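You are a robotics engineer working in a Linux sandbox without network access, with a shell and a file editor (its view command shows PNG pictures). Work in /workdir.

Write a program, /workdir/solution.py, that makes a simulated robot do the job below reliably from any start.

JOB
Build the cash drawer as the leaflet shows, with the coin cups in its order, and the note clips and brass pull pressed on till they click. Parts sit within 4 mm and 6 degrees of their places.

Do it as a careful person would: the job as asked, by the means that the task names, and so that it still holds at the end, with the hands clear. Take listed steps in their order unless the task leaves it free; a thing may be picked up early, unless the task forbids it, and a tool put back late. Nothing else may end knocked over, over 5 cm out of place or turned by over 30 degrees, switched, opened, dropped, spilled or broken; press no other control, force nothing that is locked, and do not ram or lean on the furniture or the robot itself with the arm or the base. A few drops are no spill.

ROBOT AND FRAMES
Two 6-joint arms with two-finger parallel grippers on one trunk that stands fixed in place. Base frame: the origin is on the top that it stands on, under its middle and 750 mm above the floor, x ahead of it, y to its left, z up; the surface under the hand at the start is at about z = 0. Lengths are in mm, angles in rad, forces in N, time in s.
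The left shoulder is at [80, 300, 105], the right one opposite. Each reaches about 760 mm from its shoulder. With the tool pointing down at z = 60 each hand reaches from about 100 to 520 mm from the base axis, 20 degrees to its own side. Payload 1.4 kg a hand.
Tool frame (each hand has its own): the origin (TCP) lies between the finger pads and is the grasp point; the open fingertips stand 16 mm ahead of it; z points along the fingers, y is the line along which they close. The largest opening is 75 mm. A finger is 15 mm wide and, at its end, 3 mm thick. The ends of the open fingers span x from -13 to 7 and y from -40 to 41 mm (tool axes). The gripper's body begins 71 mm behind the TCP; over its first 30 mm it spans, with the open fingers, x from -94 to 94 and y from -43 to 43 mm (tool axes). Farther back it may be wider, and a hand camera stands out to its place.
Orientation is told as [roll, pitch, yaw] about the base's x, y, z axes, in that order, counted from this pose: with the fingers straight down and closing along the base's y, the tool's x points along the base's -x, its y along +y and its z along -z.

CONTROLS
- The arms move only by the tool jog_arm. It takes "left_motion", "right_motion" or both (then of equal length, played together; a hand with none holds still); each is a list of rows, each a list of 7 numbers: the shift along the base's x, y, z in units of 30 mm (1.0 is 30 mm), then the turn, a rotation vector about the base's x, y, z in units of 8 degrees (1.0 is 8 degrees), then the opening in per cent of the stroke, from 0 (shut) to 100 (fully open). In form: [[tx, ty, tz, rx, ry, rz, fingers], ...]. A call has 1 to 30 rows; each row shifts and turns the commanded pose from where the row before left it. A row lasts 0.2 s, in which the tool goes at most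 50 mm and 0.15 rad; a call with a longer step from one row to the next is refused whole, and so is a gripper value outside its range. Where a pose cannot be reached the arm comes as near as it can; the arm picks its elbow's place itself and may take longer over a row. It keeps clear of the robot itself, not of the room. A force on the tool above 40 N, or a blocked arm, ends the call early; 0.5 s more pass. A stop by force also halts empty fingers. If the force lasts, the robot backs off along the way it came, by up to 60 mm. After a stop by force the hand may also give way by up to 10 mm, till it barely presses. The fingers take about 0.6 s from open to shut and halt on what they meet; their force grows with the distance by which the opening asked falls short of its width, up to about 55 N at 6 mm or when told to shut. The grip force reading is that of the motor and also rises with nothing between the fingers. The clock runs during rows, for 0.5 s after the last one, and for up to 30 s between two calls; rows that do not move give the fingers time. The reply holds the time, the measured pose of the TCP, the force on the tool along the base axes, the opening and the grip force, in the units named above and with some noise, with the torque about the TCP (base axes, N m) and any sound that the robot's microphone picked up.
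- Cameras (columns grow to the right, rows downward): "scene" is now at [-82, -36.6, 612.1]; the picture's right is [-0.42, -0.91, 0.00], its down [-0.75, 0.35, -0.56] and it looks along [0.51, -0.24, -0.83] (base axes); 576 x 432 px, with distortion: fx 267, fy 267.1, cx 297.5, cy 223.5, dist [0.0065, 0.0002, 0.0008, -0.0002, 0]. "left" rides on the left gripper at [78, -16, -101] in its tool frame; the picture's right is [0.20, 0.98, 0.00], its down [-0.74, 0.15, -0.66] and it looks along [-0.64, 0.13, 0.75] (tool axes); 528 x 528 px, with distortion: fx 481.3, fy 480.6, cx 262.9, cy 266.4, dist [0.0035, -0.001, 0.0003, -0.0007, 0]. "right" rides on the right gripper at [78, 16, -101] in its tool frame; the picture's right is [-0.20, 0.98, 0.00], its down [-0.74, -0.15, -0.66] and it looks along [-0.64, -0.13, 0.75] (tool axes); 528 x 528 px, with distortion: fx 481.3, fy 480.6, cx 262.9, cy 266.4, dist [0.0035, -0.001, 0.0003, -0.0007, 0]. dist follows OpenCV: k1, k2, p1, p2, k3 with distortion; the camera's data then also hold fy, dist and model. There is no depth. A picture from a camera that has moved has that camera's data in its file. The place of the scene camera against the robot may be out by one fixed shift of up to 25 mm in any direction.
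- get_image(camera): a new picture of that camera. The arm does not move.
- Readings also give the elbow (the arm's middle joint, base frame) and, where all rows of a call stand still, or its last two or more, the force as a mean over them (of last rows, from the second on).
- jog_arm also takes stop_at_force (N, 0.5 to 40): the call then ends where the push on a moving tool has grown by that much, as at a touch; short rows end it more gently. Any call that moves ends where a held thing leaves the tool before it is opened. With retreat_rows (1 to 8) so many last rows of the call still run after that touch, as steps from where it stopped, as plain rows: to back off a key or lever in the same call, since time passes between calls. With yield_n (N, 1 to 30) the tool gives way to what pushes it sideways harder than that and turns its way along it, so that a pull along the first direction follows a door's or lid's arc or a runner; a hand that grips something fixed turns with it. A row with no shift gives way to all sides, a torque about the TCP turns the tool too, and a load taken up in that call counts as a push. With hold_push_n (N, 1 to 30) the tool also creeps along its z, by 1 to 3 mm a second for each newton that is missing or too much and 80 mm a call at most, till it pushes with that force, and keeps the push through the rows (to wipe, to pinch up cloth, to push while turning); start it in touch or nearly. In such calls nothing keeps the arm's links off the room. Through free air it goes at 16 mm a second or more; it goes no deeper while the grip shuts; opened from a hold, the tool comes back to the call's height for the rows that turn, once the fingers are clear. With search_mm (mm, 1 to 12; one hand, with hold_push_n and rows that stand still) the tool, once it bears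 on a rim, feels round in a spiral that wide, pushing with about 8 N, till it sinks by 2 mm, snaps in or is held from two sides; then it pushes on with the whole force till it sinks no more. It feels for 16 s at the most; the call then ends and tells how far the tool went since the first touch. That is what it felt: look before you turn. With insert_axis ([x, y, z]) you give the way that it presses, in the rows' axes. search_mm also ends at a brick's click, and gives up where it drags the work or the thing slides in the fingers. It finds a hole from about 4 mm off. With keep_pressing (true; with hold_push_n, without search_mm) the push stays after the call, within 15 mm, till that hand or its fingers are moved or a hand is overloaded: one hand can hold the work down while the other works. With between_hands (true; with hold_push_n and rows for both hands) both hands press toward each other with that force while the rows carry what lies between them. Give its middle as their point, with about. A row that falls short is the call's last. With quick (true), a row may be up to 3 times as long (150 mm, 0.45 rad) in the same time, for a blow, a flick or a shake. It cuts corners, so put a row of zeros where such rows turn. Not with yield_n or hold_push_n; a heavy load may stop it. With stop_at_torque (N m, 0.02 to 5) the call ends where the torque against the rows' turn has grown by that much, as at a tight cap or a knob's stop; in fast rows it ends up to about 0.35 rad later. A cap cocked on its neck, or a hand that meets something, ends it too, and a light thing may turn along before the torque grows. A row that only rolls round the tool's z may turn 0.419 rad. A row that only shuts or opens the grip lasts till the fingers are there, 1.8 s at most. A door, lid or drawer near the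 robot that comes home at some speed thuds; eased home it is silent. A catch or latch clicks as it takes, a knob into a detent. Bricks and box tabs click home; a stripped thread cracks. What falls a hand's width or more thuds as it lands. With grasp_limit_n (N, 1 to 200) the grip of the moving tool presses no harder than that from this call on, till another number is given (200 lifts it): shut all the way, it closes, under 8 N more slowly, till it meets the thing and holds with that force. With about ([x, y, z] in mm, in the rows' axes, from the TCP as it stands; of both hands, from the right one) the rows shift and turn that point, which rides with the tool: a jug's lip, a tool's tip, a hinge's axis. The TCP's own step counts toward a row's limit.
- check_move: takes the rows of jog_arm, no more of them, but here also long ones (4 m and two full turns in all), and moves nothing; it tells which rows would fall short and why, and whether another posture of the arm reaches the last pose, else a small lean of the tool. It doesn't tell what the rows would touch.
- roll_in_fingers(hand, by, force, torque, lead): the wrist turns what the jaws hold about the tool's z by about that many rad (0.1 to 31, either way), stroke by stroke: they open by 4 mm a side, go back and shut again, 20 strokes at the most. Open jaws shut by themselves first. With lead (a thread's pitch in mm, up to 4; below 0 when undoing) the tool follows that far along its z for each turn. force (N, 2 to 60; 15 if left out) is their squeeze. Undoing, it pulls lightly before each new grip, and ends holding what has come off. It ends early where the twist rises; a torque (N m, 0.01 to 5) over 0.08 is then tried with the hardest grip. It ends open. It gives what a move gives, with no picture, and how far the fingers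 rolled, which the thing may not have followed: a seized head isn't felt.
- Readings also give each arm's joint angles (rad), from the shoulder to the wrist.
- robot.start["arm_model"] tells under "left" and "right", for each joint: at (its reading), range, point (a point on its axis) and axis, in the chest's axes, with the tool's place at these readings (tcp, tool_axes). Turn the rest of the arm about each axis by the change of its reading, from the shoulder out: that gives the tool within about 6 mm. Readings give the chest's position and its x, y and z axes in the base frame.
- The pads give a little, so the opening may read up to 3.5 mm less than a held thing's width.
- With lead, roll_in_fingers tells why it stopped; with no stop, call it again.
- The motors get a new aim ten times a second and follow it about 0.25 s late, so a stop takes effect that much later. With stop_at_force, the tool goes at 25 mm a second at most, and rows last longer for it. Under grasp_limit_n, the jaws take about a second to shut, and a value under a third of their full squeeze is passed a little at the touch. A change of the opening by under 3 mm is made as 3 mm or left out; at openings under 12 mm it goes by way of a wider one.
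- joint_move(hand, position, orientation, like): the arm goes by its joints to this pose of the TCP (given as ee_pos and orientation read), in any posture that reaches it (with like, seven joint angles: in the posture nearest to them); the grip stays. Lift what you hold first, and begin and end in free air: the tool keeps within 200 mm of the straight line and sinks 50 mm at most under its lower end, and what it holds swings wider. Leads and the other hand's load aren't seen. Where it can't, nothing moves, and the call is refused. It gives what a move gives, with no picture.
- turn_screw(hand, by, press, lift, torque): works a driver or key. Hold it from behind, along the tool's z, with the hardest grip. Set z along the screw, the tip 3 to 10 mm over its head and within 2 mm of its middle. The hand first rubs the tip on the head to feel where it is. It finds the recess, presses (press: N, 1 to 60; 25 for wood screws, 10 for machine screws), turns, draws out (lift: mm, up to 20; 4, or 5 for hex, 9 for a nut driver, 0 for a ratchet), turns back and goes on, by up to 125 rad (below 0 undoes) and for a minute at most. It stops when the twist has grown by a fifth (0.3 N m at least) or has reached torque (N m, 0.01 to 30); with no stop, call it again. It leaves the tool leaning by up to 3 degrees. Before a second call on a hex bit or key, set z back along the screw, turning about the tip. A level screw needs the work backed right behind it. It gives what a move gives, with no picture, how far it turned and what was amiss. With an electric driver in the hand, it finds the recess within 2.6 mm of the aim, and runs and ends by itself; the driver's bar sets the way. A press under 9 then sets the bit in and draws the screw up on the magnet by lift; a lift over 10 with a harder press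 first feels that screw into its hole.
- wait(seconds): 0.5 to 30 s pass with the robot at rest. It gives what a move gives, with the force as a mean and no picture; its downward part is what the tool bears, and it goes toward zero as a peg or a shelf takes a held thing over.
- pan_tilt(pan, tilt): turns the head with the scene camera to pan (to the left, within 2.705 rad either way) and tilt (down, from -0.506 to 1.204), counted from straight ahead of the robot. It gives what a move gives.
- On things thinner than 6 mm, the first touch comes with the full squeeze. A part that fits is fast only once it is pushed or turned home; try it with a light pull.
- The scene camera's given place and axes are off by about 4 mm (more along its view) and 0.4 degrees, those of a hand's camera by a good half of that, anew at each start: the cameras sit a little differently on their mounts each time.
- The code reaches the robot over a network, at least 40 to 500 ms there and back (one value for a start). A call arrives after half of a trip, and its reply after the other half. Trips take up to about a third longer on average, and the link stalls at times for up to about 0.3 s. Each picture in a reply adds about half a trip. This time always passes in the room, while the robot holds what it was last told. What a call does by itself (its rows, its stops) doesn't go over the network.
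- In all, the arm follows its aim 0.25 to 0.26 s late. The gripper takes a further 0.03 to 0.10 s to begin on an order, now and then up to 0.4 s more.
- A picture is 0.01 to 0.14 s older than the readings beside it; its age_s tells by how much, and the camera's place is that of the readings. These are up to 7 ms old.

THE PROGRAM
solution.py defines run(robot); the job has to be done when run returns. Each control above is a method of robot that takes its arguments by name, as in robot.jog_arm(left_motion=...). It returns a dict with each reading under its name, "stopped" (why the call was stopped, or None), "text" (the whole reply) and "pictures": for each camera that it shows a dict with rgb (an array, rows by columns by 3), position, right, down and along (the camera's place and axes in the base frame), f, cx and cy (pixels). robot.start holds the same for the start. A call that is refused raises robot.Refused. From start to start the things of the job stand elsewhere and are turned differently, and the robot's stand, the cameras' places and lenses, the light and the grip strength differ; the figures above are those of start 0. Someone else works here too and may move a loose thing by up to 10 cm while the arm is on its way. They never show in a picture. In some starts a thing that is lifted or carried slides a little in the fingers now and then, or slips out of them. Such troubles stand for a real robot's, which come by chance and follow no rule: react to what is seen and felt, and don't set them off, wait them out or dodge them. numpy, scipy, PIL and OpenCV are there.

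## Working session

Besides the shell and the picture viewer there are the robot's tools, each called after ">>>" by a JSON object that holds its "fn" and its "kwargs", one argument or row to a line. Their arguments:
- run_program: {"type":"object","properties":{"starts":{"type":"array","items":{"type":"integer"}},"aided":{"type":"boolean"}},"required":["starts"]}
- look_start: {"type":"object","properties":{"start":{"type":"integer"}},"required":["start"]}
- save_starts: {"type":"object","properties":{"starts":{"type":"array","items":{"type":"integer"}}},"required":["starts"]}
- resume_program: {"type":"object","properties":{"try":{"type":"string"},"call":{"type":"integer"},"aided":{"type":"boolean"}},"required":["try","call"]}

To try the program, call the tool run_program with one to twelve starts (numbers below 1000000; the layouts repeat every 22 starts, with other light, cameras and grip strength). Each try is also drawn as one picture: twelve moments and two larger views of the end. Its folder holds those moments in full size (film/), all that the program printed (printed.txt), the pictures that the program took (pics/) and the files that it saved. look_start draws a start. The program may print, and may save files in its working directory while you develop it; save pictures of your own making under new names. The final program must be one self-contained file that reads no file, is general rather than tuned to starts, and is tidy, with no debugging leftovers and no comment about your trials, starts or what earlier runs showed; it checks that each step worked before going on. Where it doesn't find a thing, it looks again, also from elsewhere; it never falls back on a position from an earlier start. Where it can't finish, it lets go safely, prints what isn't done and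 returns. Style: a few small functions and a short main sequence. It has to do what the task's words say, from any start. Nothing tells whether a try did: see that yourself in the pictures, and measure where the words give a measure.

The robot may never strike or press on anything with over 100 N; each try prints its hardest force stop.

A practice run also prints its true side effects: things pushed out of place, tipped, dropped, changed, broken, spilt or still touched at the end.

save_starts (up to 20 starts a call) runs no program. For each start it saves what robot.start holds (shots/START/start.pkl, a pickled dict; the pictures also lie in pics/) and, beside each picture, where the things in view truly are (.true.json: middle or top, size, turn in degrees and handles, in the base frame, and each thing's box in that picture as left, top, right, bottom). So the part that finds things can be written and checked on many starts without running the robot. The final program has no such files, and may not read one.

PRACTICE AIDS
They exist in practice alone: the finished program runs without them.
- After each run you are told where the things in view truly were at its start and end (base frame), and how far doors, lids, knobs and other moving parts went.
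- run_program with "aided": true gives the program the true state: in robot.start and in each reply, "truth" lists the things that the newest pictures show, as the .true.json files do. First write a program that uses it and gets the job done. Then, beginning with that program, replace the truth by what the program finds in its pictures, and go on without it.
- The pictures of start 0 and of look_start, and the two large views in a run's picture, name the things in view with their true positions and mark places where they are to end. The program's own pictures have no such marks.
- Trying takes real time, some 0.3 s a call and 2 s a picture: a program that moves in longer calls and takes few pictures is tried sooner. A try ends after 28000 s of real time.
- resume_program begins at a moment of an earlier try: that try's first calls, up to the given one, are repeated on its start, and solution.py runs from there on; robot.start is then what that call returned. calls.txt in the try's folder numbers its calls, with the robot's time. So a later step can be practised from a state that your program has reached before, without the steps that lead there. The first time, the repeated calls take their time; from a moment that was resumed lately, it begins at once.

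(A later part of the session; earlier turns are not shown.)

>>> {"fn": "run_program", "kwargs": {
  "starts": [8,30,0,5,1,2,3,7,12,13,4,6],
  "aided": true
}}

```text
start 8: the program ran to its end; ended at 868 s after 351 calls; force stops 0; side effects: none; picture: runs/045_start8/film.png
truly, at the start (base frame, mm): notched cross rail middle [346.0, -510.0, 23.0], turned -90.0 degrees; drawer divider middle [270.0, -510.0, 29.0], turned -90.0 degrees; drawer divider middle [308.0, -510.0, 29.0], turned -90.0 degrees; grooved back board middle [388.0, -510.0, 32.0], turned -90.0 degrees; oak drawer front middle [440.0, -510.0, 41.0], turned -90.0 degrees; coin cup middle [245.0, 202.0, 27.0], turned -26.0 degrees; coin cup middle [67.0, -90.0, 27.0], turned 28.0 degrees; coin cup middle [292.0, 47.0, 27.0], turned -84.0 degrees; coin cup middle [190.0, 51.0, 27.0], turned -116.0 degrees; coin cup middle [318.0, 121.0, 27.0], turned 10.0 degrees; coin cup middle [160.0, -40.0, 27.0], turned 150.0 degrees; note clip middle [135.0, 160.0, 13.0], turned 156.0 degrees; note clip middle [426.0, 150.0, 34.0], turned -90.0 degrees; note clip middle [426.0, 100.0, 34.0], turned -90.0 degrees; brass edge pull middle [409.0, 43.0, 23.0], turned -90.0 degrees; yellow plug middle [331.0, 330.0, 7.0], turned -90.0 degrees
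truly, at the end (base frame, mm): notched cross rail middle [296.0, -165.0, 25.0], turned -90.0 degrees; drawer divider middle [332.0, -211.0, 31.0], turned 0.0 degrees; drawer divider middle [332.0, -119.0, 31.0], turned 0.0 degrees; grooved back board middle [431.0, -165.0, 34.0], turned -90.0 degrees; oak drawer front middle [440.0, -510.0, 41.0], turned -90.0 degrees; coin cup middle [245.0, 202.0, 27.0], turned -26.0 degrees; coin cup middle [67.0, -90.0, 27.0], turned 28.0 degrees; coin cup middle [292.0, 47.0, 27.0], turned -84.0 degrees; coin cup middle [190.0, 51.0, 27.0], turned -116.0 degrees; coin cup middle [318.0, 121.0, 27.0], turned 10.0 degrees; coin cup middle [160.0, -40.0, 27.0], turned 150.0 degrees; note clip middle [135.0, 160.0, 13.0], turned 156.0 degrees; note clip middle [426.0, 150.0, 34.0], turned -90.0 degrees; note clip middle [426.0, 100.0, 34.0], turned -90.0 degrees; brass edge pull middle [409.0, 43.0, 23.0], turned -90.0 degrees; cash drawer case middle [338.0, -165.0, 30.0], turned -90.0 degrees
TIME UP
END t=867 calls=351 real=1715 cpu=218

start 30: the program ran to its end; ended at 674 s after 234 calls; force stops 0; side effects: none; picture: runs/045_start30/film.png
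truly, at the start (base frame, mm): notched cross rail middle [346.0, -510.0, 23.0], turned -90.0 degrees; drawer divider middle [270.0, -510.0, 29.0], turned -90.0 degrees; drawer divider middle [308.0, -510.0, 29.0], turned -90.0 degrees; grooved back board middle [388.0, -510.0, 32.0], turned -90.0 degrees; oak drawer front middle [440.0, -510.0, 41.0], turned -90.0 degrees; coin cup middle [245.0, 202.0, 27.0], turned -26.0 degrees; coin cup middle [67.0, -90.0, 27.0], turned 28.0 degrees; coin cup middle [292.0, 47.0, 27.0], turned -84.0 degrees; coin cup middle [190.0, 51.0, 27.0], turned -116.0 degrees; coin cup middle [318.0, 121.0, 27.0], turned 10.0 degrees; coin cup middle [160.0, -40.0, 27.0], turned 150.0 degrees; note clip middle [135.0, 160.0, 13.0], turned 156.0 degrees; note clip middle [426.0, 150.0, 34.0], turned -90.0 degrees; note clip middle [426.0, 100.0, 34.0], turned -90.0 degrees; brass edge pull middle [409.0, 43.0, 23.0], turned -90.0 degrees; yellow plug middle [331.0, 330.0, 7.0], turned -90.0 degrees
truly, at the end (base frame, mm): notched cross rail middle [345.0, -510.0, 23.0], turned -90.0 degrees; drawer divider middle [270.0, -510.0, 29.0], turned -90.0 degrees; drawer divider middle [308.0, -510.0, 29.0], turned -90.0 degrees; grooved back board middle [431.0, -165.0, 34.0], turned -90.0 degrees; oak drawer front middle [440.0, -510.0, 41.0], turned -90.0 degrees; coin cup middle [245.0, 202.0, 27.0], turned -26.0 degrees; coin cup middle [67.0, -90.0, 27.0], turned 28.0 degrees; coin cup middle [292.0, 47.0, 27.0], turned -84.0 degrees; coin cup middle [190.0, 51.0, 27.0], turned -116.0 degrees; coin cup middle [318.0, 121.0, 27.0], turned 10.0 degrees; coin cup middle [160.0, -40.0, 27.0], turned 150.0 degrees; note clip middle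 [135.0, 160.0, 13.0], turned 156.0 degrees; note clip middle [426.0, 150.0, 34.0], turned -90.0 degrees; note clip middle [426.0, 100.0, 34.0], turned -90.0 degrees; brass edge pull middle [409.0, 43.0, 23.0], turned -90.0 degrees; cash drawer case middle [338.0, -165.0, 30.0], turned -90.0 degrees
TIME UP
END t=674 calls=234 real=1438 cpu=243

start 0: the program ran to its end; ended at 697 s after 224 calls; force stops 0; side effects: none; picture: runs/045_start0/film.png
truly, at the start (base frame, mm): notched cross rail middle [346.0, -560.0, 23.0], turned -90.0 degrees; drawer divider middle [270.0, -560.0, 29.0], turned -90.0 degrees; drawer divider middle [308.0, -560.0, 29.0], turned -90.0 degrees; grooved back board middle [388.0, -560.0, 32.0], turned -90.0 degrees; oak drawer front middle [440.0, -560.0, 41.0], turned -90.0 degrees; coin cup middle [95.0, 53.0, 27.0], turned -154.0 degrees; coin cup middle [310.0, 141.0, 27.0], turned -92.0 degrees; coin cup middle [320.0, 43.0, 27.0], turned 139.0 degrees; coin cup middle [194.0, -11.0, 27.0], turned -81.0 degrees; coin cup middle [121.0, -109.0, 27.0], turned -78.0 degrees; coin cup middle [190.0, 93.0, 27.0], turned 108.0 degrees; note clip middle [426.0, 150.0, 34.0], turned -90.0 degrees; note clip middle [426.0, 100.0, 34.0], turned -90.0 degrees; note clip middle [426.0, 50.0, 34.0], turned -90.0 degrees; brass edge pull middle [455.0, -21.0, 9.0], turned 37.0 degrees; yellow plug middle [331.0, 280.0, 7.0], turned -90.0 degrees
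truly, at the end (base frame, mm): notched cross rail middle [345.0, -560.0, 23.0], turned -90.0 degrees; drawer divider middle [270.0, -560.0, 29.0], turned -90.0 degrees; drawer divider middle [308.0, -560.0, 29.0], turned -90.0 degrees; grooved back board middle [431.0, -215.0, 34.0], turned -90.0 degrees; oak drawer front middle [440.0, -560.0, 41.0], turned -90.0 degrees; coin cup middle [95.0, 53.0, 27.0], turned -154.0 degrees; coin cup middle [310.0, 141.0, 27.0], turned -92.0 degrees; coin cup middle [320.0, 43.0, 27.0], turned 139.0 degrees; coin cup middle [194.0, -11.0, 27.0], turned -81.0 degrees; coin cup middle [121.0, -109.0, 27.0], turned -78.0 degrees; coin cup middle [190.0, 93.0, 27.0], turned 108.0 degrees; note clip middle [426.0, 150.0, 34.0], turned -90.0 degrees; note clip middle [426.0, 100.0, 34.0], turned -90.0 degrees; note clip middle [426.0, 50.0, 34.0], turned -90.0 degrees; brass edge pull middle [455.0, -21.0, 9.0], turned 37.0 degrees; cash drawer case middle [338.0, -215.0, 30.0], turned -90.0 degrees
TIME UP
END t=696 calls=224 real=1356 cpu=176

start 5: the program ran to its end; ended at 564 s after 204 calls; force stops 0; side effects: none; picture: runs/045_start5/film.png
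truly, at the start (base frame, mm): notched cross rail middle [346.0, -560.0, 23.0], turned -90.0 degrees; drawer divider middle [270.0, -560.0, 29.0], turned -90.0 degrees; drawer divider middle [308.0, -560.0, 29.0], turned -90.0 degrees; grooved back board middle [388.0, -560.0, 32.0], turned -90.0 degrees; oak drawer front middle [440.0, -560.0, 41.0], turned -90.0 degrees; coin cup middle [62.0, 83.0, 27.0], turned -1.0 degrees; coin cup middle [229.0, 44.0, 27.0], turned 140.0 degrees; coin cup middle [334.0, -9.0, 27.0], turned -82.0 degrees; coin cup middle [145.0, 42.0, 27.0], turned -89.0 degrees; coin cup middle [321.0, 95.0, 27.0], turned -90.0 degrees; coin cup middle [150.0, -155.0, 27.0], turned 6.0 degrees; note clip middle [426.0, 150.0, 34.0], turned -90.0 degrees; note clip middle [426.0, 100.0, 34.0], turned -90.0 degrees; note clip middle [426.0, 50.0, 34.0], turned -90.0 degrees; brass edge pull middle [409.0, -7.0, 23.0], turned -90.0 degrees; yellow plug middle [331.0, 280.0, 7.0], turned -90.0 degrees
truly, at the end (base frame, mm): notched cross rail middle [346.0, -560.0, 23.0], turned -90.0 degrees; drawer divider middle [270.0, -560.0, 29.0], turned -90.0 degrees; drawer divider middle [308.0, -560.0, 29.0], turned -90.0 degrees; grooved back board middle [431.0, -214.0, 34.0], turned -90.0 degrees; oak drawer front middle [440.0, -560.0, 41.0], turned -90.0 degrees; coin cup middle [62.0, 83.0, 27.0], turned -1.0 degrees; coin cup middle [229.0, 44.0, 27.0], turned 140.0 degrees; coin cup middle [334.0, -9.0, 27.0], turned -82.0 degrees; coin cup middle [145.0, 42.0, 27.0], turned -89.0 degrees; coin cup middle [321.0, 95.0, 27.0], turned -90.0 degrees; coin cup middle [56.0, -134.0, 27.0], turned 1.0 degrees; note clip middle [426.0,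 150.0, 34.0], turned -90.0 degrees; note clip middle [426.0, 100.0, 34.0], turned -90.0 degrees; note clip middle [426.0, 50.0, 34.0], turned -90.0 degrees; brass edge pull middle [409.0, -7.0, 23.0], turned -90.0 degrees; cash drawer case middle [339.0, -215.0, 30.0], turned -90.0 degrees
TIME UP
END t=563 calls=204 real=983 cpu=146

start 1: the program ran to its end; ended at 1385 s after 337 calls; force stops 0; side effects: none; picture: runs/045_start1/film.png
truly, at the start (base frame, mm): notched cross rail middle [346.0, -560.0, 23.0], turned -90.0 degrees; drawer divider middle [270.0, -560.0, 29.0], turned -90.0 degrees; drawer divider middle [308.0, -560.0, 29.0], turned -90.0 degrees; grooved back board middle [388.0, -560.0, 32.0], turned -90.0 degrees; oak drawer front middle [141.0, -439.0, 35.0], turned 95.0 degrees; coin cup middle [311.0, 138.0, 27.0], turned 168.0 degrees; coin cup middle [173.0, -68.0, 27.0], turned 92.0 degrees; coin cup middle [107.0, 131.0, 27.0], turned -140.0 degrees; coin cup middle [144.0, -199.0, 27.0], turned 61.0 degrees; coin cup middle [225.0, 77.0, 27.0], turned -93.0 degrees; coin cup middle [88.0, -64.0, 27.0], turned 94.0 degrees; note clip middle [426.0, 150.0, 34.0], turned -90.0 degrees; note clip middle [426.0, 100.0, 34.0], turned -90.0 degrees; note clip middle [330.0, -7.0, 13.0], turned 86.0 degrees; brass edge pull middle [238.0, 161.0, 9.0], turned 0.0 degrees; yellow plug middle [331.0, 280.0, 7.0], turned -90.0 degrees
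truly, at the end (base frame, mm): notched cross rail middle [296.0, -214.0, 25.0], turned -90.0 degrees; drawer divider middle [270.0, -560.0, 29.0], turned -90.0 degrees; drawer divider middle [308.0, -560.0, 29.0], turned -90.0 degrees; grooved back board middle [431.0, -213.0, 34.0], turned -90.0 degrees; oak drawer front middle [141.0, -439.0, 35.0], turned 95.0 degrees; coin cup middle [311.0, 138.0, 27.0], turned 168.0 degrees; coin cup middle [173.0, -68.0, 27.0], turned 92.0 degrees; coin cup middle [107.0, 131.0, 27.0], turned -140.0 degrees; coin cup middle [144.0, -199.0, 27.0], turned 61.0 degrees; coin cup middle [225.0, 77.0, 27.0], turned -93.0 degrees; coin cup middle [88.0, -64.0, 27.0], turned 94.0 degrees; note clip middle [426.0, 150.0, 34.0], turned -90.0 degrees; note clip middle [426.0, 100.0, 34.0], turned -90.0 degrees; note clip middle [330.0, -7.0, 13.0], turned 86.0 degrees; brass edge pull middle [238.0, 161.0, 9.0], turned 0.0 degrees; cash drawer case middle [339.0, -215.0, 30.0], turned -90.0 degrees
TIME UP
END t=1384 calls=337 real=2660 cpu=571

start 2: the program ran to its end; ended at 847 s after 305 calls; force stops 0; side effects: none; picture: runs/045_start2/film.png
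truly, at the start (base frame, mm): notched cross rail middle [296.0, -510.0, 23.0], turned -90.0 degrees; drawer divider middle [220.0, -510.0, 29.0], turned -90.0 degrees; drawer divider middle [258.0, -510.0, 29.0], turned -90.0 degrees; grooved back board middle [338.0, -510.0, 32.0], turned -90.0 degrees; oak drawer front middle [390.0, -510.0, 41.0], turned -90.0 degrees; coin cup middle [114.0, 41.0, 27.0], turned 51.0 degrees; coin cup middle [181.0, 185.0, 27.0], turned 17.0 degrees; coin cup middle [-13.0, 106.0, 27.0], turned -19.0 degrees; coin cup middle [69.0, -122.0, 27.0], turned -69.0 degrees; coin cup middle [282.0, 151.0, 27.0], turned -31.0 degrees; coin cup middle [240.0, 68.0, 27.0], turned -87.0 degrees; note clip middle [376.0, 200.0, 34.0], turned -90.0 degrees; note clip middle [376.0, 150.0, 34.0], turned -90.0 degrees; note clip middle [349.0, 34.0, 13.0], turned 72.0 degrees; brass edge pull middle [287.0, 258.0, 9.0], turned 177.0 degrees; yellow plug middle [290.0, 330.0, 7.0], turned -93.0 degrees
truly, at the end (base frame, mm): notched cross rail middle [247.0, -165.0, 25.0], turned -90.0 degrees; drawer divider middle [220.0, -510.0, 29.0], turned -90.0 degrees; drawer divider middle [283.0, -118.0, 31.0], turned 0.0 degrees; grooved back board middle [382.0, -164.0, 34.0], turned -90.0 degrees; oak drawer front middle [390.0, -510.0, 41.0], turned -90.0 degrees; coin cup middle [114.0, 41.0, 27.0], turned 51.0 degrees; coin cup middle [181.0, 185.0, 27.0], turned 17.0 degrees; coin cup middle [-13.0, 106.0, 27.0], turned -19.0 degrees; coin cup middle [119.0, -40.0, 27.0], turned -65.0 degrees; coin cup middle [282.0, 151.0, 27.0], turned -31.0 degrees; coin cup middle [240.0, 68.0, 27.0], turned -87.0 degrees; note clip middle [349.0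, 34.0, 13.0], turned 72.0 degrees; cash drawer case middle [289.0, -165.0, 30.0], turned -90.0 degrees; wire brush middle [560.0, 60.0, 120.0], turned -90.0 degrees; cash drawer leaflet middle [549.0, -403.0, 133.0], turned -88.0 degrees
TIME UP
END t=846 calls=305 real=1650 cpu=216

start 3: the program ran to its end; ended at 1211 s after 462 calls; force stops 1, the hardest at 42 N; side effects: none; picture: runs/045_start3/film.png
truly, at the start (base frame, mm): notched cross rail middle [346.0, -360.0, 23.0], turned -90.0 degrees; drawer divider middle [270.0, -360.0, 29.0], turned -90.0 degrees; drawer divider middle [308.0, -360.0, 29.0], turned -90.0 degrees; grooved back board middle [388.0, -360.0, 32.0], turned -90.0 degrees; oak drawer front middle [440.0, -360.0, 41.0], turned -90.0 degrees; coin cup middle [323.0, 330.0, 27.0], turned -13.0 degrees; coin cup middle [138.0, 175.0, 27.0], turned 38.0 degrees; coin cup middle [110.0, -30.0, 27.0], turned -17.0 degrees; coin cup middle [201.0, 259.0, 27.0], turned -103.0 degrees; coin cup middle [455.0, 172.0, 27.0], turned 77.0 degrees; coin cup middle [295.0, 215.0, 27.0], turned -43.0 degrees; note clip middle [426.0, 350.0, 34.0], turned -90.0 degrees; note clip middle [426.0, 300.0, 34.0], turned -90.0 degrees; note clip middle [426.0, 250.0, 34.0], turned -90.0 degrees; brass edge pull middle [180.0, 91.0, 9.0], turned 29.0 degrees; yellow plug middle [331.0, 400.0, 7.0], turned -90.0 degrees
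truly, at the end (base frame, mm): notched cross rail middle [298.0, -16.0, 25.0], turned -90.0 degrees; drawer divider middle [334.0, -62.0, 31.0], turned 1.0 degrees; drawer divider middle [333.0, 30.0, 31.0], turned 0.0 degrees; grooved back board middle [433.0, -15.0, 34.0], turned -90.0 degrees; oak drawer front middle [440.0, -360.0, 41.0], turned -90.0 degrees; coin cup middle [80.0, 137.0, 27.0], turned 42.0 degrees; coin cup middle [110.0, -30.0, 27.0], turned -17.0 degrees; coin cup middle [201.0, 259.0, 27.0], turned -103.0 degrees; coin cup middle [455.0, 172.0, 27.0], turned 77.0 degrees; coin cup middle [295.0, 215.0, 27.0], turned -43.0 degrees; note clip middle [426.0, 250.0, 34.0], turned -90.0 degrees; brass edge pull middle [180.0, 91.0, 9.0], turned 29.0 degrees; cash drawer case middle [340.0, -15.0, 30.0], turned -90.0 degrees; cash drawer leaflet middle [611.0, -254.0, 133.0], turned -89.0 degrees; wire brush middle [610.0, 210.0, 120.0], turned -90.0 degrees
TIME UP
END t=1210 calls=462 real=2344 cpu=382

start 7: the program did not end by itself; ended at 584 s after 251 calls; force stops 0; side effects: none; picture: runs/045_start7/film.png
truly, at the start (base frame, mm): notched cross rail middle [346.0, -260.0, 23.0], turned -90.0 degrees; drawer divider middle [270.0, -260.0, 29.0], turned -90.0 degrees; drawer divider middle [308.0, -260.0, 29.0], turned -90.0 degrees; grooved back board middle [388.0, -260.0, 32.0], turned -90.0 degrees; oak drawer front middle [440.0, -260.0, 41.0], turned -90.0 degrees; coin cup middle [258.0, 314.0, 27.0], turned 21.0 degrees; coin cup middle [328.0, 415.0, 27.0], turned -93.0 degrees; coin cup middle [336.0, 309.0, 27.0], turned 18.0 degrees; coin cup middle [140.0, 73.0, 27.0], turned 14.0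 degrees; coin cup middle [186.0, 465.0, 27.0], turned -59.0 degrees; coin cup middle [451.0, 286.0, 27.0], turned 13.0 degrees; note clip middle [426.0, 450.0, 34.0], turned -90.0 degrees; note clip middle [426.0, 400.0, 34.0], turned -90.0 degrees; note clip middle [426.0, 350.0, 34.0], turned -90.0 degrees; brass edge pull middle [173.0, 167.0, 9.0], turned 1.0 degrees; wire brush middle [610.0, 310.0, 120.0], turned -90.0 degrees
truly, at the end (base frame, mm): notched cross rail middle [296.0, 85.0, 25.0], turned -90.0 degrees; drawer divider middle [270.0, -260.0, 29.0], turned -90.0 degrees; drawer divider middle [323.0, 12.0, 38.0], turned -20.0 degrees; grooved back board middle [431.0, 85.0, 34.0], turned -90.0 degrees; oak drawer front middle [440.0, -260.0, 41.0], turned -90.0 degrees; coin cup middle [258.0, 314.0, 27.0], turned 21.0 degrees; coin cup middle [328.0, 415.0, 27.0], turned -93.0 degrees; coin cup middle [336.0, 309.0, 27.0], turned 18.0 degrees; coin cup middle [140.0, 73.0, 27.0], turned 14.0 degrees; coin cup middle [186.0, 465.0, 27.0], turned -59.0 degrees; coin cup middle [451.0, 286.0, 27.0], turned 13.0 degrees; note clip middle [426.0, 450.0, 34.0], turned -90.0 degrees; note clip middle [426.0, 400.0, 34.0], turned -90.0 degrees; note clip middle [426.0, 350.0, 34.0], turned -90.0 degrees; brass edge pull middle [173.0, 167.0, 9.0], turned 1.0 degrees; cash drawer case middle [338.0, 85.0, 30.0], turned -90.0 degrees

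start 12: the program ran to its end; ended at 981 s after 355 calls; force stops 0; side effects: none; picture: runs/045_start12/film.png
truly, at the start (base frame, mm): notched cross rail middle [346.0, -610.0, 23.0], turned -90.0 degrees; drawer divider middle [270.0, -610.0, 29.0], turned -90.0 degrees; drawer divider middle [308.0, -610.0, 29.0], turned -90.0 degrees; grooved back board middle [388.0, -610.0, 32.0], turned -90.0 degrees; oak drawer front middle [440.0, -610.0, 41.0], turned -90.0 degrees; coin cup middle [244.0, 57.0, 27.0], turned -100.0 degrees; coin cup middle [156.0, -45.0, 27.0], turned 170.0 degrees; coin cup middle [257.0, -37.0, 27.0], turned 142.0 degrees; coin cup middle [172.0, -168.0, 27.0], turned 108.0 degrees; coin cup middle [68.0, 85.0, 27.0], turned -143.0 degrees; coin cup middle [141.0, 114.0, 27.0], turned -5.0 degrees; note clip middle [426.0, 100.0, 34.0], turned -90.0 degrees; note clip middle [426.0, 50.0, 34.0], turned -90.0 degrees; note clip middle [426.0, 0.0, 34.0], turned -90.0 degrees; brass edge pull middle [457.0, -68.0, 9.0], turned -148.0 degrees; cash drawer case middle [339.0, -265.0, 30.0], turned -90.0 degrees
truly, at the end (base frame, mm): notched cross rail middle [296.0, -265.0, 25.0], turned -90.0 degrees; drawer divider middle [270.0, -610.0, 29.0], turned -90.0 degrees; drawer divider middle [333.0, -219.0, 31.0], turned 0.0 degrees; grooved back board middle [431.0, -265.0, 34.0], turned -90.0 degrees; oak drawer front middle [440.0, -610.0, 41.0], turned -90.0 degrees; coin cup middle [244.0, 57.0, 27.0], turned -100.0 degrees; coin cup middle [156.0, -45.0, 27.0], turned 170.0 degrees; coin cup middle [257.0, -37.0, 27.0], turned 142.0 degrees; coin cup middle [172.0, -168.0, 27.0], turned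 108.0 degrees; coin cup middle [68.0, 85.0, 27.0], turned -143.0 degrees; coin cup middle [138.0, 114.0, 27.0], turned -9.0 degrees; note clip middle [426.0, 100.0, 34.0], turned -90.0 degrees; note clip middle [426.0, 50.0, 34.0], turned -90.0 degrees; note clip middle [426.0, 0.0, 34.0], turned -90.0 degrees; brass edge pull middle [457.0, -68.0, 9.0], turned -148.0 degrees; cash drawer case middle [339.0, -265.0, 30.0], turned -90.0 degrees
TIME UP
END t=981 calls=355 real=1963 cpu=320

start 13: the program ran to its end; ended at 819 s after 343 calls; force stops 0; side effects: none; picture: runs/045_start13/film.png
truly, at the start (base frame, mm): notched cross rail middle [346.0, -610.0, 23.0], turned -90.0 degrees; drawer divider middle [270.0, -610.0, 29.0], turned -90.0 degrees; drawer divider middle [308.0, -610.0, 29.0], turned -90.0 degrees; grooved back board middle [388.0, -610.0, 32.0], turned -90.0 degrees; oak drawer front middle [440.0, -610.0, 41.0], turned -90.0 degrees; coin cup middle [320.0, 99.0, 27.0], turned 84.0 degrees; coin cup middle [160.0, 162.0, 27.0], turned 9.0 degrees; coin cup middle [319.0, -51.0, 27.0], turned -88.0 degrees; coin cup middle [87.0, -80.0, 27.0], turned 108.0 degrees; coin cup middle [190.0, -29.0, 27.0], turned -43.0 degrees; coin cup middle [159.0, -256.0, 27.0], turned -93.0 degrees; note clip middle [426.0, 100.0, 34.0], turned -90.0 degrees; note clip middle [426.0, 50.0, 34.0], turned -90.0 degrees; note clip middle [426.0, 0.0, 34.0], turned -90.0 degrees; brass edge pull middle [384.0, -77.0, 15.0], turned -87.0 degrees; cash drawer case middle [339.0, -265.0, 30.0], turned -90.0 degrees
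truly, at the end (base frame, mm): notched cross rail middle [296.0, -264.0, 25.0], turned -90.0 degrees; drawer divider middle [333.0, -311.0, 31.0], turned 0.0 degrees; drawer divider middle [332.0, -218.0, 31.0], turned 0.0 degrees; grooved back board middle [431.0, -265.0, 34.0], turned -90.0 degrees; oak drawer front middle [440.0, -610.0, 41.0], turned -90.0 degrees; coin cup middle [320.0, 99.0, 27.0], turned 84.0 degrees; coin cup middle [70.0, 131.0, 27.0], turned 14.0 degrees; coin cup middle [319.0, -51.0, 27.0], turned -88.0 degrees; coin cup middle [87.0, -80.0, 27.0], turned 108.0 degrees; coin cup middle [190.0, -29.0, 27.0], turned -43.0 degrees; coin cup middle [159.0, -256.0, 27.0], turned -93.0 degrees; note clip middle [426.0, 100.0, 34.0], turned -90.0 degrees; note clip middle [426.0, 50.0, 34.0], turned -90.0 degrees; note clip middle [426.0, 0.0, 34.0], turned -90.0 degrees; brass edge pull middle [384.0, -77.0, 15.0], turned -87.0 degrees; cash drawer case middle [339.0, -265.0, 30.0], turned -90.0 degrees
TIME UP
END t=818 calls=343 real=1751 cpu=235

start 4: the program ran to its end; ended at 906 s after 375 calls; force stops 0; side effects: none; picture: runs/045_start4/film.png
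truly, at the start (base frame, mm): notched cross rail middle [346.0, -360.0, 23.0], turned -90.0 degrees; drawer divider middle [270.0, -360.0, 29.0], turned -90.0 degrees; drawer divider middle [308.0, -360.0, 29.0], turned -90.0 degrees; grooved back board middle [388.0, -360.0, 32.0], turned -90.0 degrees; oak drawer front middle [440.0, -360.0, 41.0], turned -90.0 degrees; coin cup middle [174.0, 155.0, 27.0], turned 152.0 degrees; coin cup middle [232.0, 242.0, 27.0], turned -35.0 degrees; coin cup middle [368.0, 186.0, 27.0], turned 22.0 degrees; coin cup middle [157.0, 255.0, 27.0], turned 13.0 degrees; coin cup middle [120.0, -37.0, 27.0], turned -75.0 degrees; coin cup middle [152.0, -136.0, 27.0], turned 120.0 degrees; note clip middle [426.0, 350.0, 34.0], turned -90.0 degrees; note clip middle [426.0, 300.0, 34.0], turned -90.0 degrees; note clip middle [426.0, 250.0, 34.0], turned -90.0 degrees; brass edge pull middle [330.0, 257.0, 9.0], turned 165.0 degrees; yellow plug middle [331.0, 400.0, 7.0], turned -90.0 degrees
truly, at the end (base frame, mm): notched cross rail middle [296.0, -14.0, 25.0], turned -90.0 degrees; drawer divider middle [332.0, -60.0, 31.0], turned 0.0 degrees; drawer divider middle [332.0, 32.0, 31.0], turned 0.0 degrees; grooved back board middle [431.0, -14.0, 34.0], turned -90.0 degrees; oak drawer front middle [225.0, -14.0, 42.0], turned -90.0 degrees; coin cup middle [174.0, 155.0, 27.0], turned 152.0 degrees; coin cup middle [232.0, 242.0, 27.0], turned -35.0 degrees; coin cup middle [302.0, 189.0, 27.0], turned 27.0 degrees; coin cup middle [157.0, 255.0, 27.0], turned 13.0 degrees; coin cup middle [120.0, -37.0, 27.0], turned -75.0 degrees; coin cup middle [152.0, -136.0, 27.0], turned 120.0 degrees; note clip middle [426.0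, 350.0, 34.0], turned -90.0 degrees; note clip middle [426.0, 300.0, 34.0], turned -90.0 degrees; note clip middle [426.0, 250.0, 34.0], turned -90.0 degrees; brass edge pull middle [330.0, 257.0, 9.0], turned 165.0 degrees; cash drawer case middle [338.0, -14.0, 30.0], turned -90.0 degrees
TIME UP
END t=906 calls=375 real=1823 cpu=244

start 6: the program ran to its end; ended at 575 s after 242 calls; force stops 0; side effects: none; picture: runs/045_start6/film.png
truly, at the start (base frame, mm): notched cross rail middle [346.0, -460.0, 23.0], turned -90.0 degrees; drawer divider middle [270.0, -460.0, 29.0], turned -90.0 degrees; drawer divider middle [308.0, -460.0, 29.0], turned -90.0 degrees; grooved back board middle [388.0, -460.0, 32.0], turned -90.0 degrees; oak drawer front middle [440.0, -460.0, 41.0], turned -90.0 degrees; coin cup middle [329.0, 237.0, 27.0], turned -95.0 degrees; coin cup middle [121.0, -117.0, 27.0], turned 5.0 degrees; coin cup middle [191.0, -136.0, 27.0], turned -175.0 degrees; coin cup middle [190.0, 246.0, 27.0], turned -63.0 degrees; coin cup middle [147.0, 73.0, 27.0], turned 141.0 degrees; coin cup middle [64.0, 143.0, 27.0], turned 180.0 degrees; note clip middle [239.0, 135.0, 13.0], turned -179.0 degrees; note clip middle [426.0, 200.0, 34.0], turned -90.0 degrees; note clip middle [426.0, 150.0, 34.0], turned -90.0 degrees; brass edge pull middle [409.0, 93.0, 23.0], turned -90.0 degrees; yellow plug middle [331.0, 300.0, 7.0], turned -90.0 degrees
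truly, at the end (base frame, mm): notched cross rail middle [296.0, -115.0, 25.0], turned -90.0 degrees; drawer divider middle [270.0, -460.0, 29.0], turned -90.0 degrees; drawer divider middle [308.0, -460.0, 29.0], turned -90.0 degrees; grooved back board middle [431.0, -114.0, 34.0], turned -90.0 degrees; oak drawer front middle [440.0, -460.0, 41.0], turned -90.0 degrees; coin cup middle [329.0, 237.0, 27.0], turned -95.0 degrees; coin cup middle [121.0, -117.0, 27.0], turned 5.0 degrees; coin cup middle [191.0, -136.0, 27.0], turned -175.0 degrees; coin cup middle [190.0, 246.0, 27.0], turned -63.0 degrees; coin cup middle [147.0, 73.0, 27.0], turned 141.0 degrees; coin cup middle [64.0, 143.0, 27.0], turned 180.0 degrees; note clip middle [239.0, 135.0, 13.0], turned -179.0 degrees; note clip middle [426.0, 200.0, 34.0], turned -90.0 degrees; note clip middle [426.0, 150.0, 34.0], turned -90.0 degrees; brass edge pull middle [409.0, 93.0, 23.0], turned -90.0 degrees; cash drawer case middle [338.0, -115.0, 30.0], turned -90.0 degrees
TIME UP
END t=575 calls=242 real=1078 cpu=156
```

```bash
cd /workdir; tail -n 12 runs/045_start7/log.txt | cut -c1-200; cat runs/045_start7/printed.txt | tail; tail -3 runs/045_start7/calls.txt | cut -c1-200; dmesg 2>/dev/null | tail -5; free -m
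```

```text
  fit 245 cam 0.0mm 0.00deg 0.2s divider 0.37/94
  fit 245 cam 0.0mm 0.00deg 0.2s divider 0.44/118
 NOT CONFIRMED divider [245]
find divider [245]
 examine [329.53  13.52  45.  ] [245]
  fit 247 cam 0.6mm 0.23deg 0.5s jig 0.77/43, case 0.83/125, clip ho 0.79/14, back bo 0.81/115, cross r 0.71/111, red cup 0.66/11, black c 0.70/7, note cl 0.82/9
  fit 249 cam 2.1mm 0.41deg 1.1s case 0.81/88, rack 0.68/44, back bo 0.77/88, cross r 0.69/104, oak fro 0.83/28
  board 2 views 0.83/173 score 63 (325.3 10.5 38.0 | -95.51 15.22 -19.83)
  board 2 views 0.83/173 score 63 (325.3 10.5 38.0 | -95.52 15.22 -19.83)
  fit 251 cam 1.6mm 0.45deg 1.4s jig 0.78/8, case 0.78/106, rack 0.79/72, back bo 0.79/56, cross r 0.63/73, oak fro 0.85/50
  board 3 views 0.82/260 score 93 (325.4 10.4 37.9 | -95.44 15.24 -19.81)
  board 3 views 0.82/260 score 93 (325.4 10.4 37.9 | -95.44 15.24 -19.81)
249 565.2 s get_image
250 583.6 s jog_arm
251 583.8 s get_image
               total        used        free      shared  buff/cache   available
Mem:            3984         412        2778          13        1054        3571
Swap:              0           0           0
```

```bash
cd /workdir; for s in 8 30 0 5 1 2 3 12 13 4 6; do echo "=== $s"; sed -n '/DROPPED/,$p' runs/045_start$s/log.txt | grep -v "^  fit\|^$\|^locate\|   in hand\|\] aim \|   press \|^ hold\|CHECKPOINT\|  board \|   step\|LOCATED\|   over\|FOLLOW F\|^find\|meeting\|peck\|END\|TIME UP" | cut -c1-130; done
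```

```text
=== 8
DROPPED divider row 9 of 18 (309.5 -325.1 106.5 | -0.10 0.70 -34.85) width 0.0
TRAVEL FAILED it slipped out of the fingers [255] right [-0.17  0.06  1.79  1.32  1.55  0.48] (296.1 -315.9 116.7 | 179.86 0.06 14
divider: it slipped out of the fingers
RECOVER [255] [('left', 75.0, False), ('right', 0.0, True)]
 NOT CONFIRMED divider [264]
 examine [ 283.64 -347.82   45.  ] [264]
FOUND divider [270] (286.7 -406.7 17.9 | 82.99 -7.36 -50.01)
LEG divider  right grasp 162 w46 c4.0 tilt 23 skew 0 -> PASS PASS home tilt 90 9s
PASS [284]
PASSED [302] [ 0.41 -0.29  1.66  1.43  0.62 -2.01] [ 1.17 -0.38  1.88  0.87  1.44 -1.94]
PASS [302]
PASSED [322] [ 0.09 -0.31  1.6   1.05  1.29  1.48] [ 0.88  0.3   1.44  0.32  1.57 -0.85]
   WORKED to -0.5 [346] (3.3 -0.3 -1.5 | -0.09 0.62 -0.07)
 PLACED [351] True False (1.3 0.1 -0.0 | -0.06 0.02 0.18) 1.4 T(0.8 -2.2 0.1|0 t0) C(-2.3 2.1)
=== 30
DROPPED back board row 2 of 20 (393.1 -498.9 142.2 | -3.70 -5.64 -0.66) width 0.0
TRAVEL FAILED it slipped out of the fingers [131] right [-0.63  0.49  1.09  1.47  1.55  1.01] (392.0 -497.4 154.1 | 173.60 3.86 88
back board: it slipped out of the fingers
RECOVER [131] [('left', 75.1, False), ('right', 0.0, True)]
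 NOT CONFIRMED back board [140]
 examine [ 390.1  -512.62   45.  ] [140]
FOUND back board [146] (369.3 -509.2 28.3 | -0.31 -66.89 0.04)
LEG back board  right grasp 287 w52 c12.8 tilt 6 skew 0 -> PASS PASS home tilt 73 3s
back board: the hand does not get to it
RECOVER [160] [('left', 75.1, False), ('right', 63.7, False)]
 examine [ 369.15 -509.21   28.57] [164]
FOUND back board [170] (368.9 -509.9 28.2 | -0.03 -66.66 -0.20)
LEG divider ASIDE right grasp 8 w6 c0.0 tilt 8 skew 0 -> (115.0 -75.0 23.0 | 0.00 0.00 109.97) 8s
LEG divider ASIDE right grasp 16 w6 c0.0 tilt 8 skew 0 -> (145.0 -195.0 23.0 | 0.00 0.00 97.92) 2s
LEG back board  right grasp 287 w52 c12.8 tilt 6 skew 0 -> PASS PASS home tilt 73 1s
back board: the fingers shut to 17.3 mm
RECOVER [182] [('left', 75.1, False), ('right', 17.3, False)]
 examine [ 368.83 -509.43   28.54] [186]
FOUND back board [192] (355.5 -510.3 43.4 | -0.03 -3.54 -0.15)
LEG back board  right grasp 45 w12 c12.0 tilt 4 skew 0 -> home tilt 0 4s
   WORKED to 0.2 [229] (0.5 0.1 0.1 | 0.03 -0.13 -0.12)
 PLACED [234] True False (0.8 -0.0 0.2 | 0.08 0.06 -0.18) 1.3 T(0.4 -0.6 -0.2|0 t0) C(-2.2 0.5)
=== 0
DROPPED back board row 11 of 23 (411.6 -379.5 138.1 | -0.85 -1.08 -0.24) width 0.0
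TRAVEL FAILED it slipped out of the fingers [122] right [-0.33  0.29  1.36  1.38  1.61  1.2 ] (411.4 -379.0 150.4 | 178.60 0.60 89
back board: it slipped out of the fingers
RECOVER [122] [('left', 74.9, False), ('right', 0.0, True)]
 NOT CONFIRMED back board [131]
 examine [ 408.88 -382.71   45.  ] [131]
FOUND back board [137] (382.7 -431.8 48.0 | 92.48 -74.94 -93.41)
LEG back board  right grasp 96 w52 c0.8 tilt 1 skew 0 -> PASS (265.0 115.0 26.0 | 0.00 0.00 2.16) 7s
PASS [150]
PASSED [168] [0.63 0.05 1.12 1.48 0.95 0.54] [ 1.34 -0.55  2.03  0.79  1.65 -1.85]
LEG back board  right grasp 12 w12 c0.7 tilt 8 skew 0 -> home tilt 8 1s
   WORKED to -0.5 [219] (0.1 0.5 -0.6 | 0.01 -0.26 0.08)
 PLACED [224] True False (0.3 -0.5 0.5 | 0.01 -0.09 0.23) 1.2 T(-3.9 2.3 -0.5|0 t0) C(2.6 -1.3)
=== 5
DROPPED back board row 9 of 20 (413.2 -374.3 141.2 | -1.02 -6.76 -0.62) width 0.0
TRAVEL FAILED it slipped out of the fingers [121] right [-0.26  0.32  1.35  1.43  1.55  1.27] (412.0 -353.3 152.0 | 172.85 1.02 89
back board: it slipped out of the fingers
RECOVER [121] [('left', 74.9, False), ('right', 0.0, True)]
 NOT CONFIRMED back board [130]
 examine [ 395.85 -397.67   45.  ] [130]
FOUND back board [136] (410.7 -430.3 68.1 | 15.35 0.70 -1.50)
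LEG back board  right grasp 32 w12 c0.0 tilt 1 skew 0 -> (140.0 -130.0 26.0 | 0.00 0.00 3.88) 6s
LEG back board  right grasp 14 w12 c0.0 tilt 8 skew 0 -> home tilt 8 1s
   WORKED to 0.1 [199] (0.4 0.3 -0.4 | 0.21 -0.52 0.19)
 PLACED [204] True False (0.7 -0.4 0.2 | 0.08 0.02 0.18) 1.3 T(-1.5 -1.3 -0.2|-0 t0) C(-0.2 2.9)
=== 1
DROPPED cross rail row 6 of 25 (337.5 -490.1 96.2 | 0.46 0.49 -0.14) width 0.0
TRAVEL FAILED it slipped out of the fingers [240] right [-0.7   0.41  1.42  1.36  1.57  0.91] (337.5 -489.3 101.0 | -179.61 -0.89 
cross rail: it slipped out of the fingers
RECOVER [240] [('left', 75.1, False), ('right', 0.0, True)]
 NOT CONFIRMED cross rail [249]
 examine [ 304.29 -499.45   45.  ] [249]
FOUND cross rail [255] (374.9 -519.0 19.9 | 0.67 89.29 13.24)
LEG cross rail  right grasp 127 w34 c0.8 tilt 1 skew 0 -> PASS PASS home tilt 90 3s
PASS [268]
PASSED [282] [0.14 0.2  1.52 1.5  0.9  0.73] [ 1.15 -0.28  2.12  0.35  1.31 -1.58]
PASS [282]
PASSED [300] [0.07 0.05 1.26 1.51 1.14 1.41] [ 0.88  0.26  1.4   0.73  1.5  -0.49]
   WORKED to 1.3 [332] (0.3 2.3 -0.7 | 0.80 0.28 0.11)
 PLACED [337] True False (0.1 0.3 -0.5 | 0.12 -0.01 -0.01) 0.9 T(1.2 -4.7 0.5|-0 t0) C(-1.8 5.7)
=== 2
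DROPPED divider row 11 of 23 (279.0 -294.1 105.0 | 0.02 0.55 -38.93) width 0.0
TRAVEL FAILED it slipped out of the fingers [223] right [-0.03 -0.14  2.    1.27  1.58  0.61] (265.7 -283.5 114.3 | 179.87 -0.63 1
divider: it slipped out of the fingers
RECOVER [223] [('left', 75.0, False), ('right', 0.0, True)]
 NOT CONFIRMED divider [232]
 examine [ 279.24 -295.15   45.  ] [232]
FOUND divider [239] (239.4 -369.9 3.0 | 89.99 0.03 -12.45)
LEG divider  right grasp 164 w46 c5.0 tilt 15 skew 0 -> PASS home tilt 90 12s
PASS [252]
PASSED [266] [ 1.06 -0.35  1.91  0.93  1.25 -1.91] [0.52 0.2  1.64 1.05 0.72 0.26]
   WORKED to 0.4 [300] (-2.2 0.4 -2.2 | -0.06 1.49 -0.33)
 PLACED [305] True False (-0.3 0.1 -0.6 | -0.16 -0.17 0.05) 0.9 T(-0.8 4.0 0.6|-0 t0) C(-48.3 -3.1)
=== 3
DROPPED divider row 10 of 20 (311.0 -168.3 107.0 | -0.54 0.79 -30.60) width 0.0
TRAVEL FAILED it slipped out of the fingers [263] right [0.44 0.16 1.67 1.38 1.67 0.94] (296.0 -159.5 116.9 | -179.46 6.60 149.56)
divider: it slipped out of the fingers
RECOVER [263] [('left', 75.0, False), ('right', 0.0, True)]
 NOT CONFIRMED divider [272]
 examine [ 317.38 -178.85   45.  ] [272]
FOUND divider [278] (289.3 -218.8 2.9 | 89.91 0.09 -13.92)
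LEG divider  left grasp 335 w34 c5.0 tilt 30 skew 0 -> PASS home tilt 90 14s
   [290] left hand out of reach, approached as far as the arm can: row 2 (row 2: the arm would meet the robot's body; short by 5.0
divider: the left arm was held back
RECOVER [290] [('left', 45.9, False), ('right', 74.7, False)]
 examine [ 289.33 -218.83    2.98] [294]
FOUND divider [300] (289.1 -218.7 3.0 | 90.01 0.02 -14.02)
LEG divider  right grasp 335 w34 c5.0 tilt 30 skew 0 -> PASS home tilt 90 14s
   [307] right hand out of reach, approached as far as the arm can: row 5 (row 5: the arm would meet the robot's body; short by 5.
   [315] stops so far: 1, the hardest at 42 N / stopped in row 20 (right hand): the force on the tool passed its limit at 42 N (th
divider: the right arm was stopped: stopped in row 20 (right hand): the force on the tool passed its limit at 42 N (the readings a
RECOVER [315] [('left', 75.0, False), ('right', 45.6, False)]
   [316] stops so far: 1, the hardest at 42 N
   [317] stops so far: 1, the hardest at 42 N
   [318] stops so far: 1, the hardest at 42 N
   [319] stops so far: 1, the hardest at 42 N
 examine [ 289.35 -218.58    1.24] [319]
   [320] stops so far: 1, the hardest at 42 N
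   [322] stops so far: 1, the hardest at 42 N
   [324] stops so far: 1, the hardest at 42 N
FOUND divider [325] (289.2 -218.6 3.0 | 89.99 0.05 -14.04)
   [326] stops so far: 1, the hardest at 42 N
   [327] stops so far: 1, the hardest at 42 N
LEG divider  left grasp 335 w34 c5.0 tilt 30 skew 0 -> PASS home tilt 90 8s
   [330] stops so far: 1, the hardest at 42 N
   [331] stops so far: 1, the hardest at 42 N
   [333] stops so far: 1, the hardest at 42 N
   [335] stops so far: 1, the hardest at 42 N
   [336] stops so far: 1, the hardest at 42 N
   [337] stops so far: 1, the hardest at 42 N
   [338] left hand out of reach, approached as far as the arm can: row 2 (row 2: the arm would meet the robot's body; short by 4.0
divider: the left arm was held back
RECOVER [338] [('left', 45.9, False), ('right', 74.7, False)]
   [339] stops so far: 1, the hardest at 42 N
   [340] stops so far: 1, the hardest at 42 N
   [341] stops so far: 1, the hardest at 42 N
   [342] stops so far: 1, the hardest at 42 N
 examine [ 289.25 -218.69    2.99] [342]
   [343] stops so far: 1, the hardest at 42 N
   [345] stops so far: 1, the hardest at 42 N
   [347] stops so far: 1, the hardest at 42 N
FOUND divider [348] (289.0 -218.5 3.0 | 90.01 0.04 -14.08)
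   [349] stops so far: 1, the hardest at 42 N
   [350] stops so far: 1, the hardest at 42 N
   [351] stops so far: 1, the hardest at 42 N
LEG divider  right grasp 164 w46 c5.0 tilt 15 skew 0 -> PASS home tilt 90 7s
   [354] stops so far: 1, the hardest at 42 N
   [356] stops so far: 1, the hardest at 42 N
   [358] stops so far: 1, the hardest at 42 N
   [359] stops so far: 1, the hardest at 42 N
   [360] stops so far: 1, the hardest at 42 N
   [361] stops so far: 1, the hardest at 42 N
   [362] stops so far: 1, the hardest at 42 N
PASS [363]
   [364] stops so far: 1, the hardest at 42 N
   [365] stops so far: 1, the hardest at 42 N
   [366] stops so far: 1, the hardest at 42 N
   [367] stops so far: 1, the hardest at 42 N
   [369] stops so far: 1, the hardest at 42 N
   [371] stops so far: 1, the hardest at 42 N
   [372] stops so far: 1, the hardest at 42 N
   [373] stops so far: 1, the hardest at 42 N
   [374] stops so far: 1, the hardest at 42 N
   [375] stops so far: 1, the hardest at 42 N
   [376] stops so far: 1, the hardest at 42 N
   [377] stops so far: 1, the hardest at 42 N
   [378] stops so far: 1, the hardest at 42 N
PASSED [379] [0.02 0.2  1.67 1.51 0.58 1.49] [ 1.31  0.19  1.59  0.81  2.53 -1.78]
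   [380] stops so far: 1, the hardest at 42 N
   [381] stops so far: 1, the hardest at 42 N
   [382] stops so far: 1, the hardest at 42 N
   [383] stops so far: 1, the hardest at 42 N
   [384] stops so far: 1, the hardest at 42 N
   [386] stops so far: 1, the hardest at 42 N
   [388] stops so far: 1, the hardest at 42 N
   [389] stops so far: 1, the hardest at 42 N
   [390] stops so far: 1, the hardest at 42 N
   [391] stops so far: 1, the hardest at 42 N
   [393] stops so far: 1, the hardest at 42 N
   [395] stops so far: 1, the hardest at 42 N
   [397] stops so far: 1, the hardest at 42 N
   [398] stops so far: 1, the hardest at 42 N
   [399] stops so far: 1, the hardest at 42 N
   [400] stops so far: 1, the hardest at 42 N
   [401] stops so far: 1, the hardest at 42 N
   [403] stops so far: 1, the hardest at 42 N
   [405] stops so far: 1, the hardest at 42 N
   [407] stops so far: 1, the hardest at 42 N
   [409] stops so far: 1, the hardest at 42 N
   [411] stops so far: 1, the hardest at 42 N
   [413] stops so far: 1, the hardest at 42 N
   [415] stops so far: 1, the hardest at 42 N
   [417] stops so far: 1, the hardest at 42 N
   [418] stops so far: 1, the hardest at 42 N
   [419] stops so far: 1, the hardest at 42 N
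   [420] stops so far: 1, the hardest at 42 N
   [421] stops so far: 1, the hardest at 42 N
   [423] stops so far: 1, the hardest at 42 N
   [424] stops so far: 1, the hardest at 42 N
   [425] stops so far: 1, the hardest at 42 N
   [426] stops so far: 1, the hardest at 42 N
   [427] stops so far: 1, the hardest at 42 N
   [429] stops so far: 1, the hardest at 42 N
   [430] stops so far: 1, the hardest at 42 N
   [431] stops so far: 1, the hardest at 42 N
   [432] stops so far: 1, the hardest at 42 N
   [433] stops so far: 1, the hardest at 42 N
   [435] stops so far: 1, the hardest at 42 N
   [436] stops so far: 1, the hardest at 42 N
   [437] stops so far: 1, the hardest at 42 N
   [438] stops so far: 1, the hardest at 42 N
   [439] stops so far: 1, the hardest at 42 N
   [441] stops so far: 1, the hardest at 42 N
   [442] stops so far: 1, the hardest at 42 N
   [443] stops so far: 1, the hardest at 42 N
   [444] stops so far: 1, the hardest at 42 N
   [445] stops so far: 1, the hardest at 42 N
   [447] stops so far: 1, the hardest at 42 N
   [448] stops so far: 1, the hardest at 42 N
   [449] stops so far: 1, the hardest at 42 N
   [450] stops so far: 1, the hardest at 42 N
   [452] stops so far: 1, the hardest at 42 N
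   [454] stops so far: 1, the hardest at 42 N
   [456] stops so far: 1, the hardest at 42 N
   WORKED to 2.1 [457] (2.1 -0.6 1.3 | -0.05 -0.49 0.00)
   [458] stops so far: 1, the hardest at 42 N
   [459] stops so far: 1, the hardest at 42 N
   [460] stops so far: 1, the hardest at 42 N
   [461] stops so far: 1, the hardest at 42 N
 PLACED [462] True False (1.3 -0.1 0.0 | 0.06 -0.03 0.23) 1.4 T(0.8 1.9 -0.0|1 t0) C(-0.5 -2.8)
=== 12
DROPPED divider row 8 of 22 (322.7 -489.2 105.0 | 0.23 -0.12 -61.52) width 0.0
TRAVEL FAILED it slipped out of the fingers [219] right [-0.67  0.29  1.52  1.33  1.56  0.45] (314.4 -474.3 114.3 | 179.74 -0.03 1
divider: it slipped out of the fingers
RECOVER [219] [('left', 74.9, False), ('right', 0.0, True)]
 NOT CONFIRMED divider [228]
 examine [ 297.8  -503.64   45.  ] [228]
FOUND divider [234] (347.7 -524.7 20.1 | -89.60 0.27 -67.53)
LEG divider  right grasp 308 w34 c2.0 tilt 0 skew 0 -> PASS PASS home tilt 90 21s
PASS [247]
PASSED [266] [ 0.9  -0.39  1.22  1.51  1.47 -0.01] [ 0.84 -0.19  1.31  0.96  1.31  0.8 ]
PASS [266]
divider: the hands cannot meet
RECOVER [266] [('left', 5.2, True), ('right', 74.9, False)]
 NOT CONFIRMED divider [290]
 examine [248.62 139.73  26.4 ] [290]
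FOUND divider [296] (224.2 158.5 4.7 | -90.03 -0.67 56.75)
LEG divider  left grasp 146 w46 c5.0 tilt 14 skew 0 -> PASS home tilt 90 7s
PASS [309]
PASSED [326] [ 0.07 -0.21  1.73  1.51  1.12  1.78] [ 1.39  0.21  2.26 -0.72  2.54 -1.51]
   WORKED to 0.1 [350] (0.7 -0.4 -0.0 | -0.11 -0.07 -0.08)
 PLACED [355] True False (0.7 -0.4 -0.1 | 0.09 0.07 -0.16) 1.0 T(-2.5 -0.6 0.1|0 t0) C(2.5 1.0)
=== 13
DROPPED divider row 11 of 19 (316.2 -418.4 109.4 | 0.27 -0.41 -30.97) width 0.0
TRAVEL FAILED it slipped out of the fingers [246] right [-0.43  0.15  1.68  1.33  1.57  0.14] (301.4 -409.8 119.6 | 179.49 0.40 14
divider: it slipped out of the fingers
RECOVER [246] [('left', 75.1, False), ('right', 0.0, True)]
 NOT CONFIRMED divider [255]
 examine [ 315.81 -418.7    45.  ] [255]
FOUND divider [262] (294.9 -459.6 2.9 | 90.01 0.03 -7.37)
LEG divider  right grasp 162 w46 c4.0 tilt 15 skew 0 -> PASS PASS home tilt 90 62s
PASS [278]
PASSED [295] [ 0.41 -0.58  1.85  1.31  0.56 -1.96] [ 1.44 -0.25  1.63  1.11  1.72 -1.91]
PASS [295]
PASSED [313] [ 0.17 -0.04  1.6   1.16  1.05  1.74] [ 0.73  0.37  1.16  1.07  1.34 -0.85]
   WORKED to 0.2 [338] (1.0 0.6 -0.1 | 0.05 0.18 0.04)
 PLACED [343] True False (0.9 0.2 0.0 | 0.10 -0.01 -0.06) 1.0 T(-0.9 1.7 -0.0|0 t0) C(0.6 -2.0)
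=== 4
DROPPED oak front row 9 of 24 (355.2 -217.0 121.6 | -0.05 -0.72 -0.18) width 0.0
TRAVEL FAILED it slipped out of the fingers [315] right [ 0.41  0.19  1.57  1.39  1.59 -1.16] (355.1 -215.8 136.0 | -179.16 -0.57 
oak front: it slipped out of the fingers
RECOVER [315] [('left', 75.0, False), ('right', 0.0, True)]
 NOT CONFIRMED oak front [324]
 examine [ 372.35 -232.32   45.  ] [324]
FOUND oak front [330] (374.1 -262.8 73.5 | 12.05 0.69 -5.52)
LEG oak front  right grasp 20 w18 c0.0 tilt 12 skew 0 -> home tilt 0 2s
   WORKED to 2.6 [370] (-0.8 0.9 0.8 | 0.63 -0.30 0.00)
 PLACED [375] True False (-0.2 0.5 0.2 | 0.38 -0.12 -0.09) 1.5 T(-0.9 -4.5 0.8|0 t1) C(-0.1 4.4)
=== 6
DROPPED cross rail row 6 of 23 (332.2 -361.6 98.2 | 0.72 0.10 0.03) width 0.0
TRAVEL FAILED it slipped out of the fingers [169] right [ 0.02 -0.    1.93  1.21  1.72 -1.57] (332.2 -361.4 104.2 | -179.93 -7.09 
cross rail: it slipped out of the fingers
RECOVER [169] [('left', 75.1, False), ('right', 0.0, True)]
 NOT CONFIRMED cross rail [178]
 examine [ 336.88 -375.69   45.  ] [178]
FOUND cross rail [184] (350.6 -422.8 19.8 | -162.72 89.84 -162.18)
LEG cross rail  right grasp 125 w34 c2.5 tilt 0 skew 0 -> PASS home tilt 90 2s
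PASS [198]
PASSED [211] [0.7  0.08 1.5  0.48 1.26 1.14] [ 0.24 -0.21  1.62  1.09  1.05  0.05]
   WORKED to 0.2 [237] (0.5 -0.9 -0.8 | -0.43 -0.31 -0.14)
 PLACED [242] True False (0.4 -0.1 -0.3 | -0.15 -0.02 -0.17) 1.1 T(-0.0 -1.5 0.3|0 t0) C(-0.9 1.7)
```

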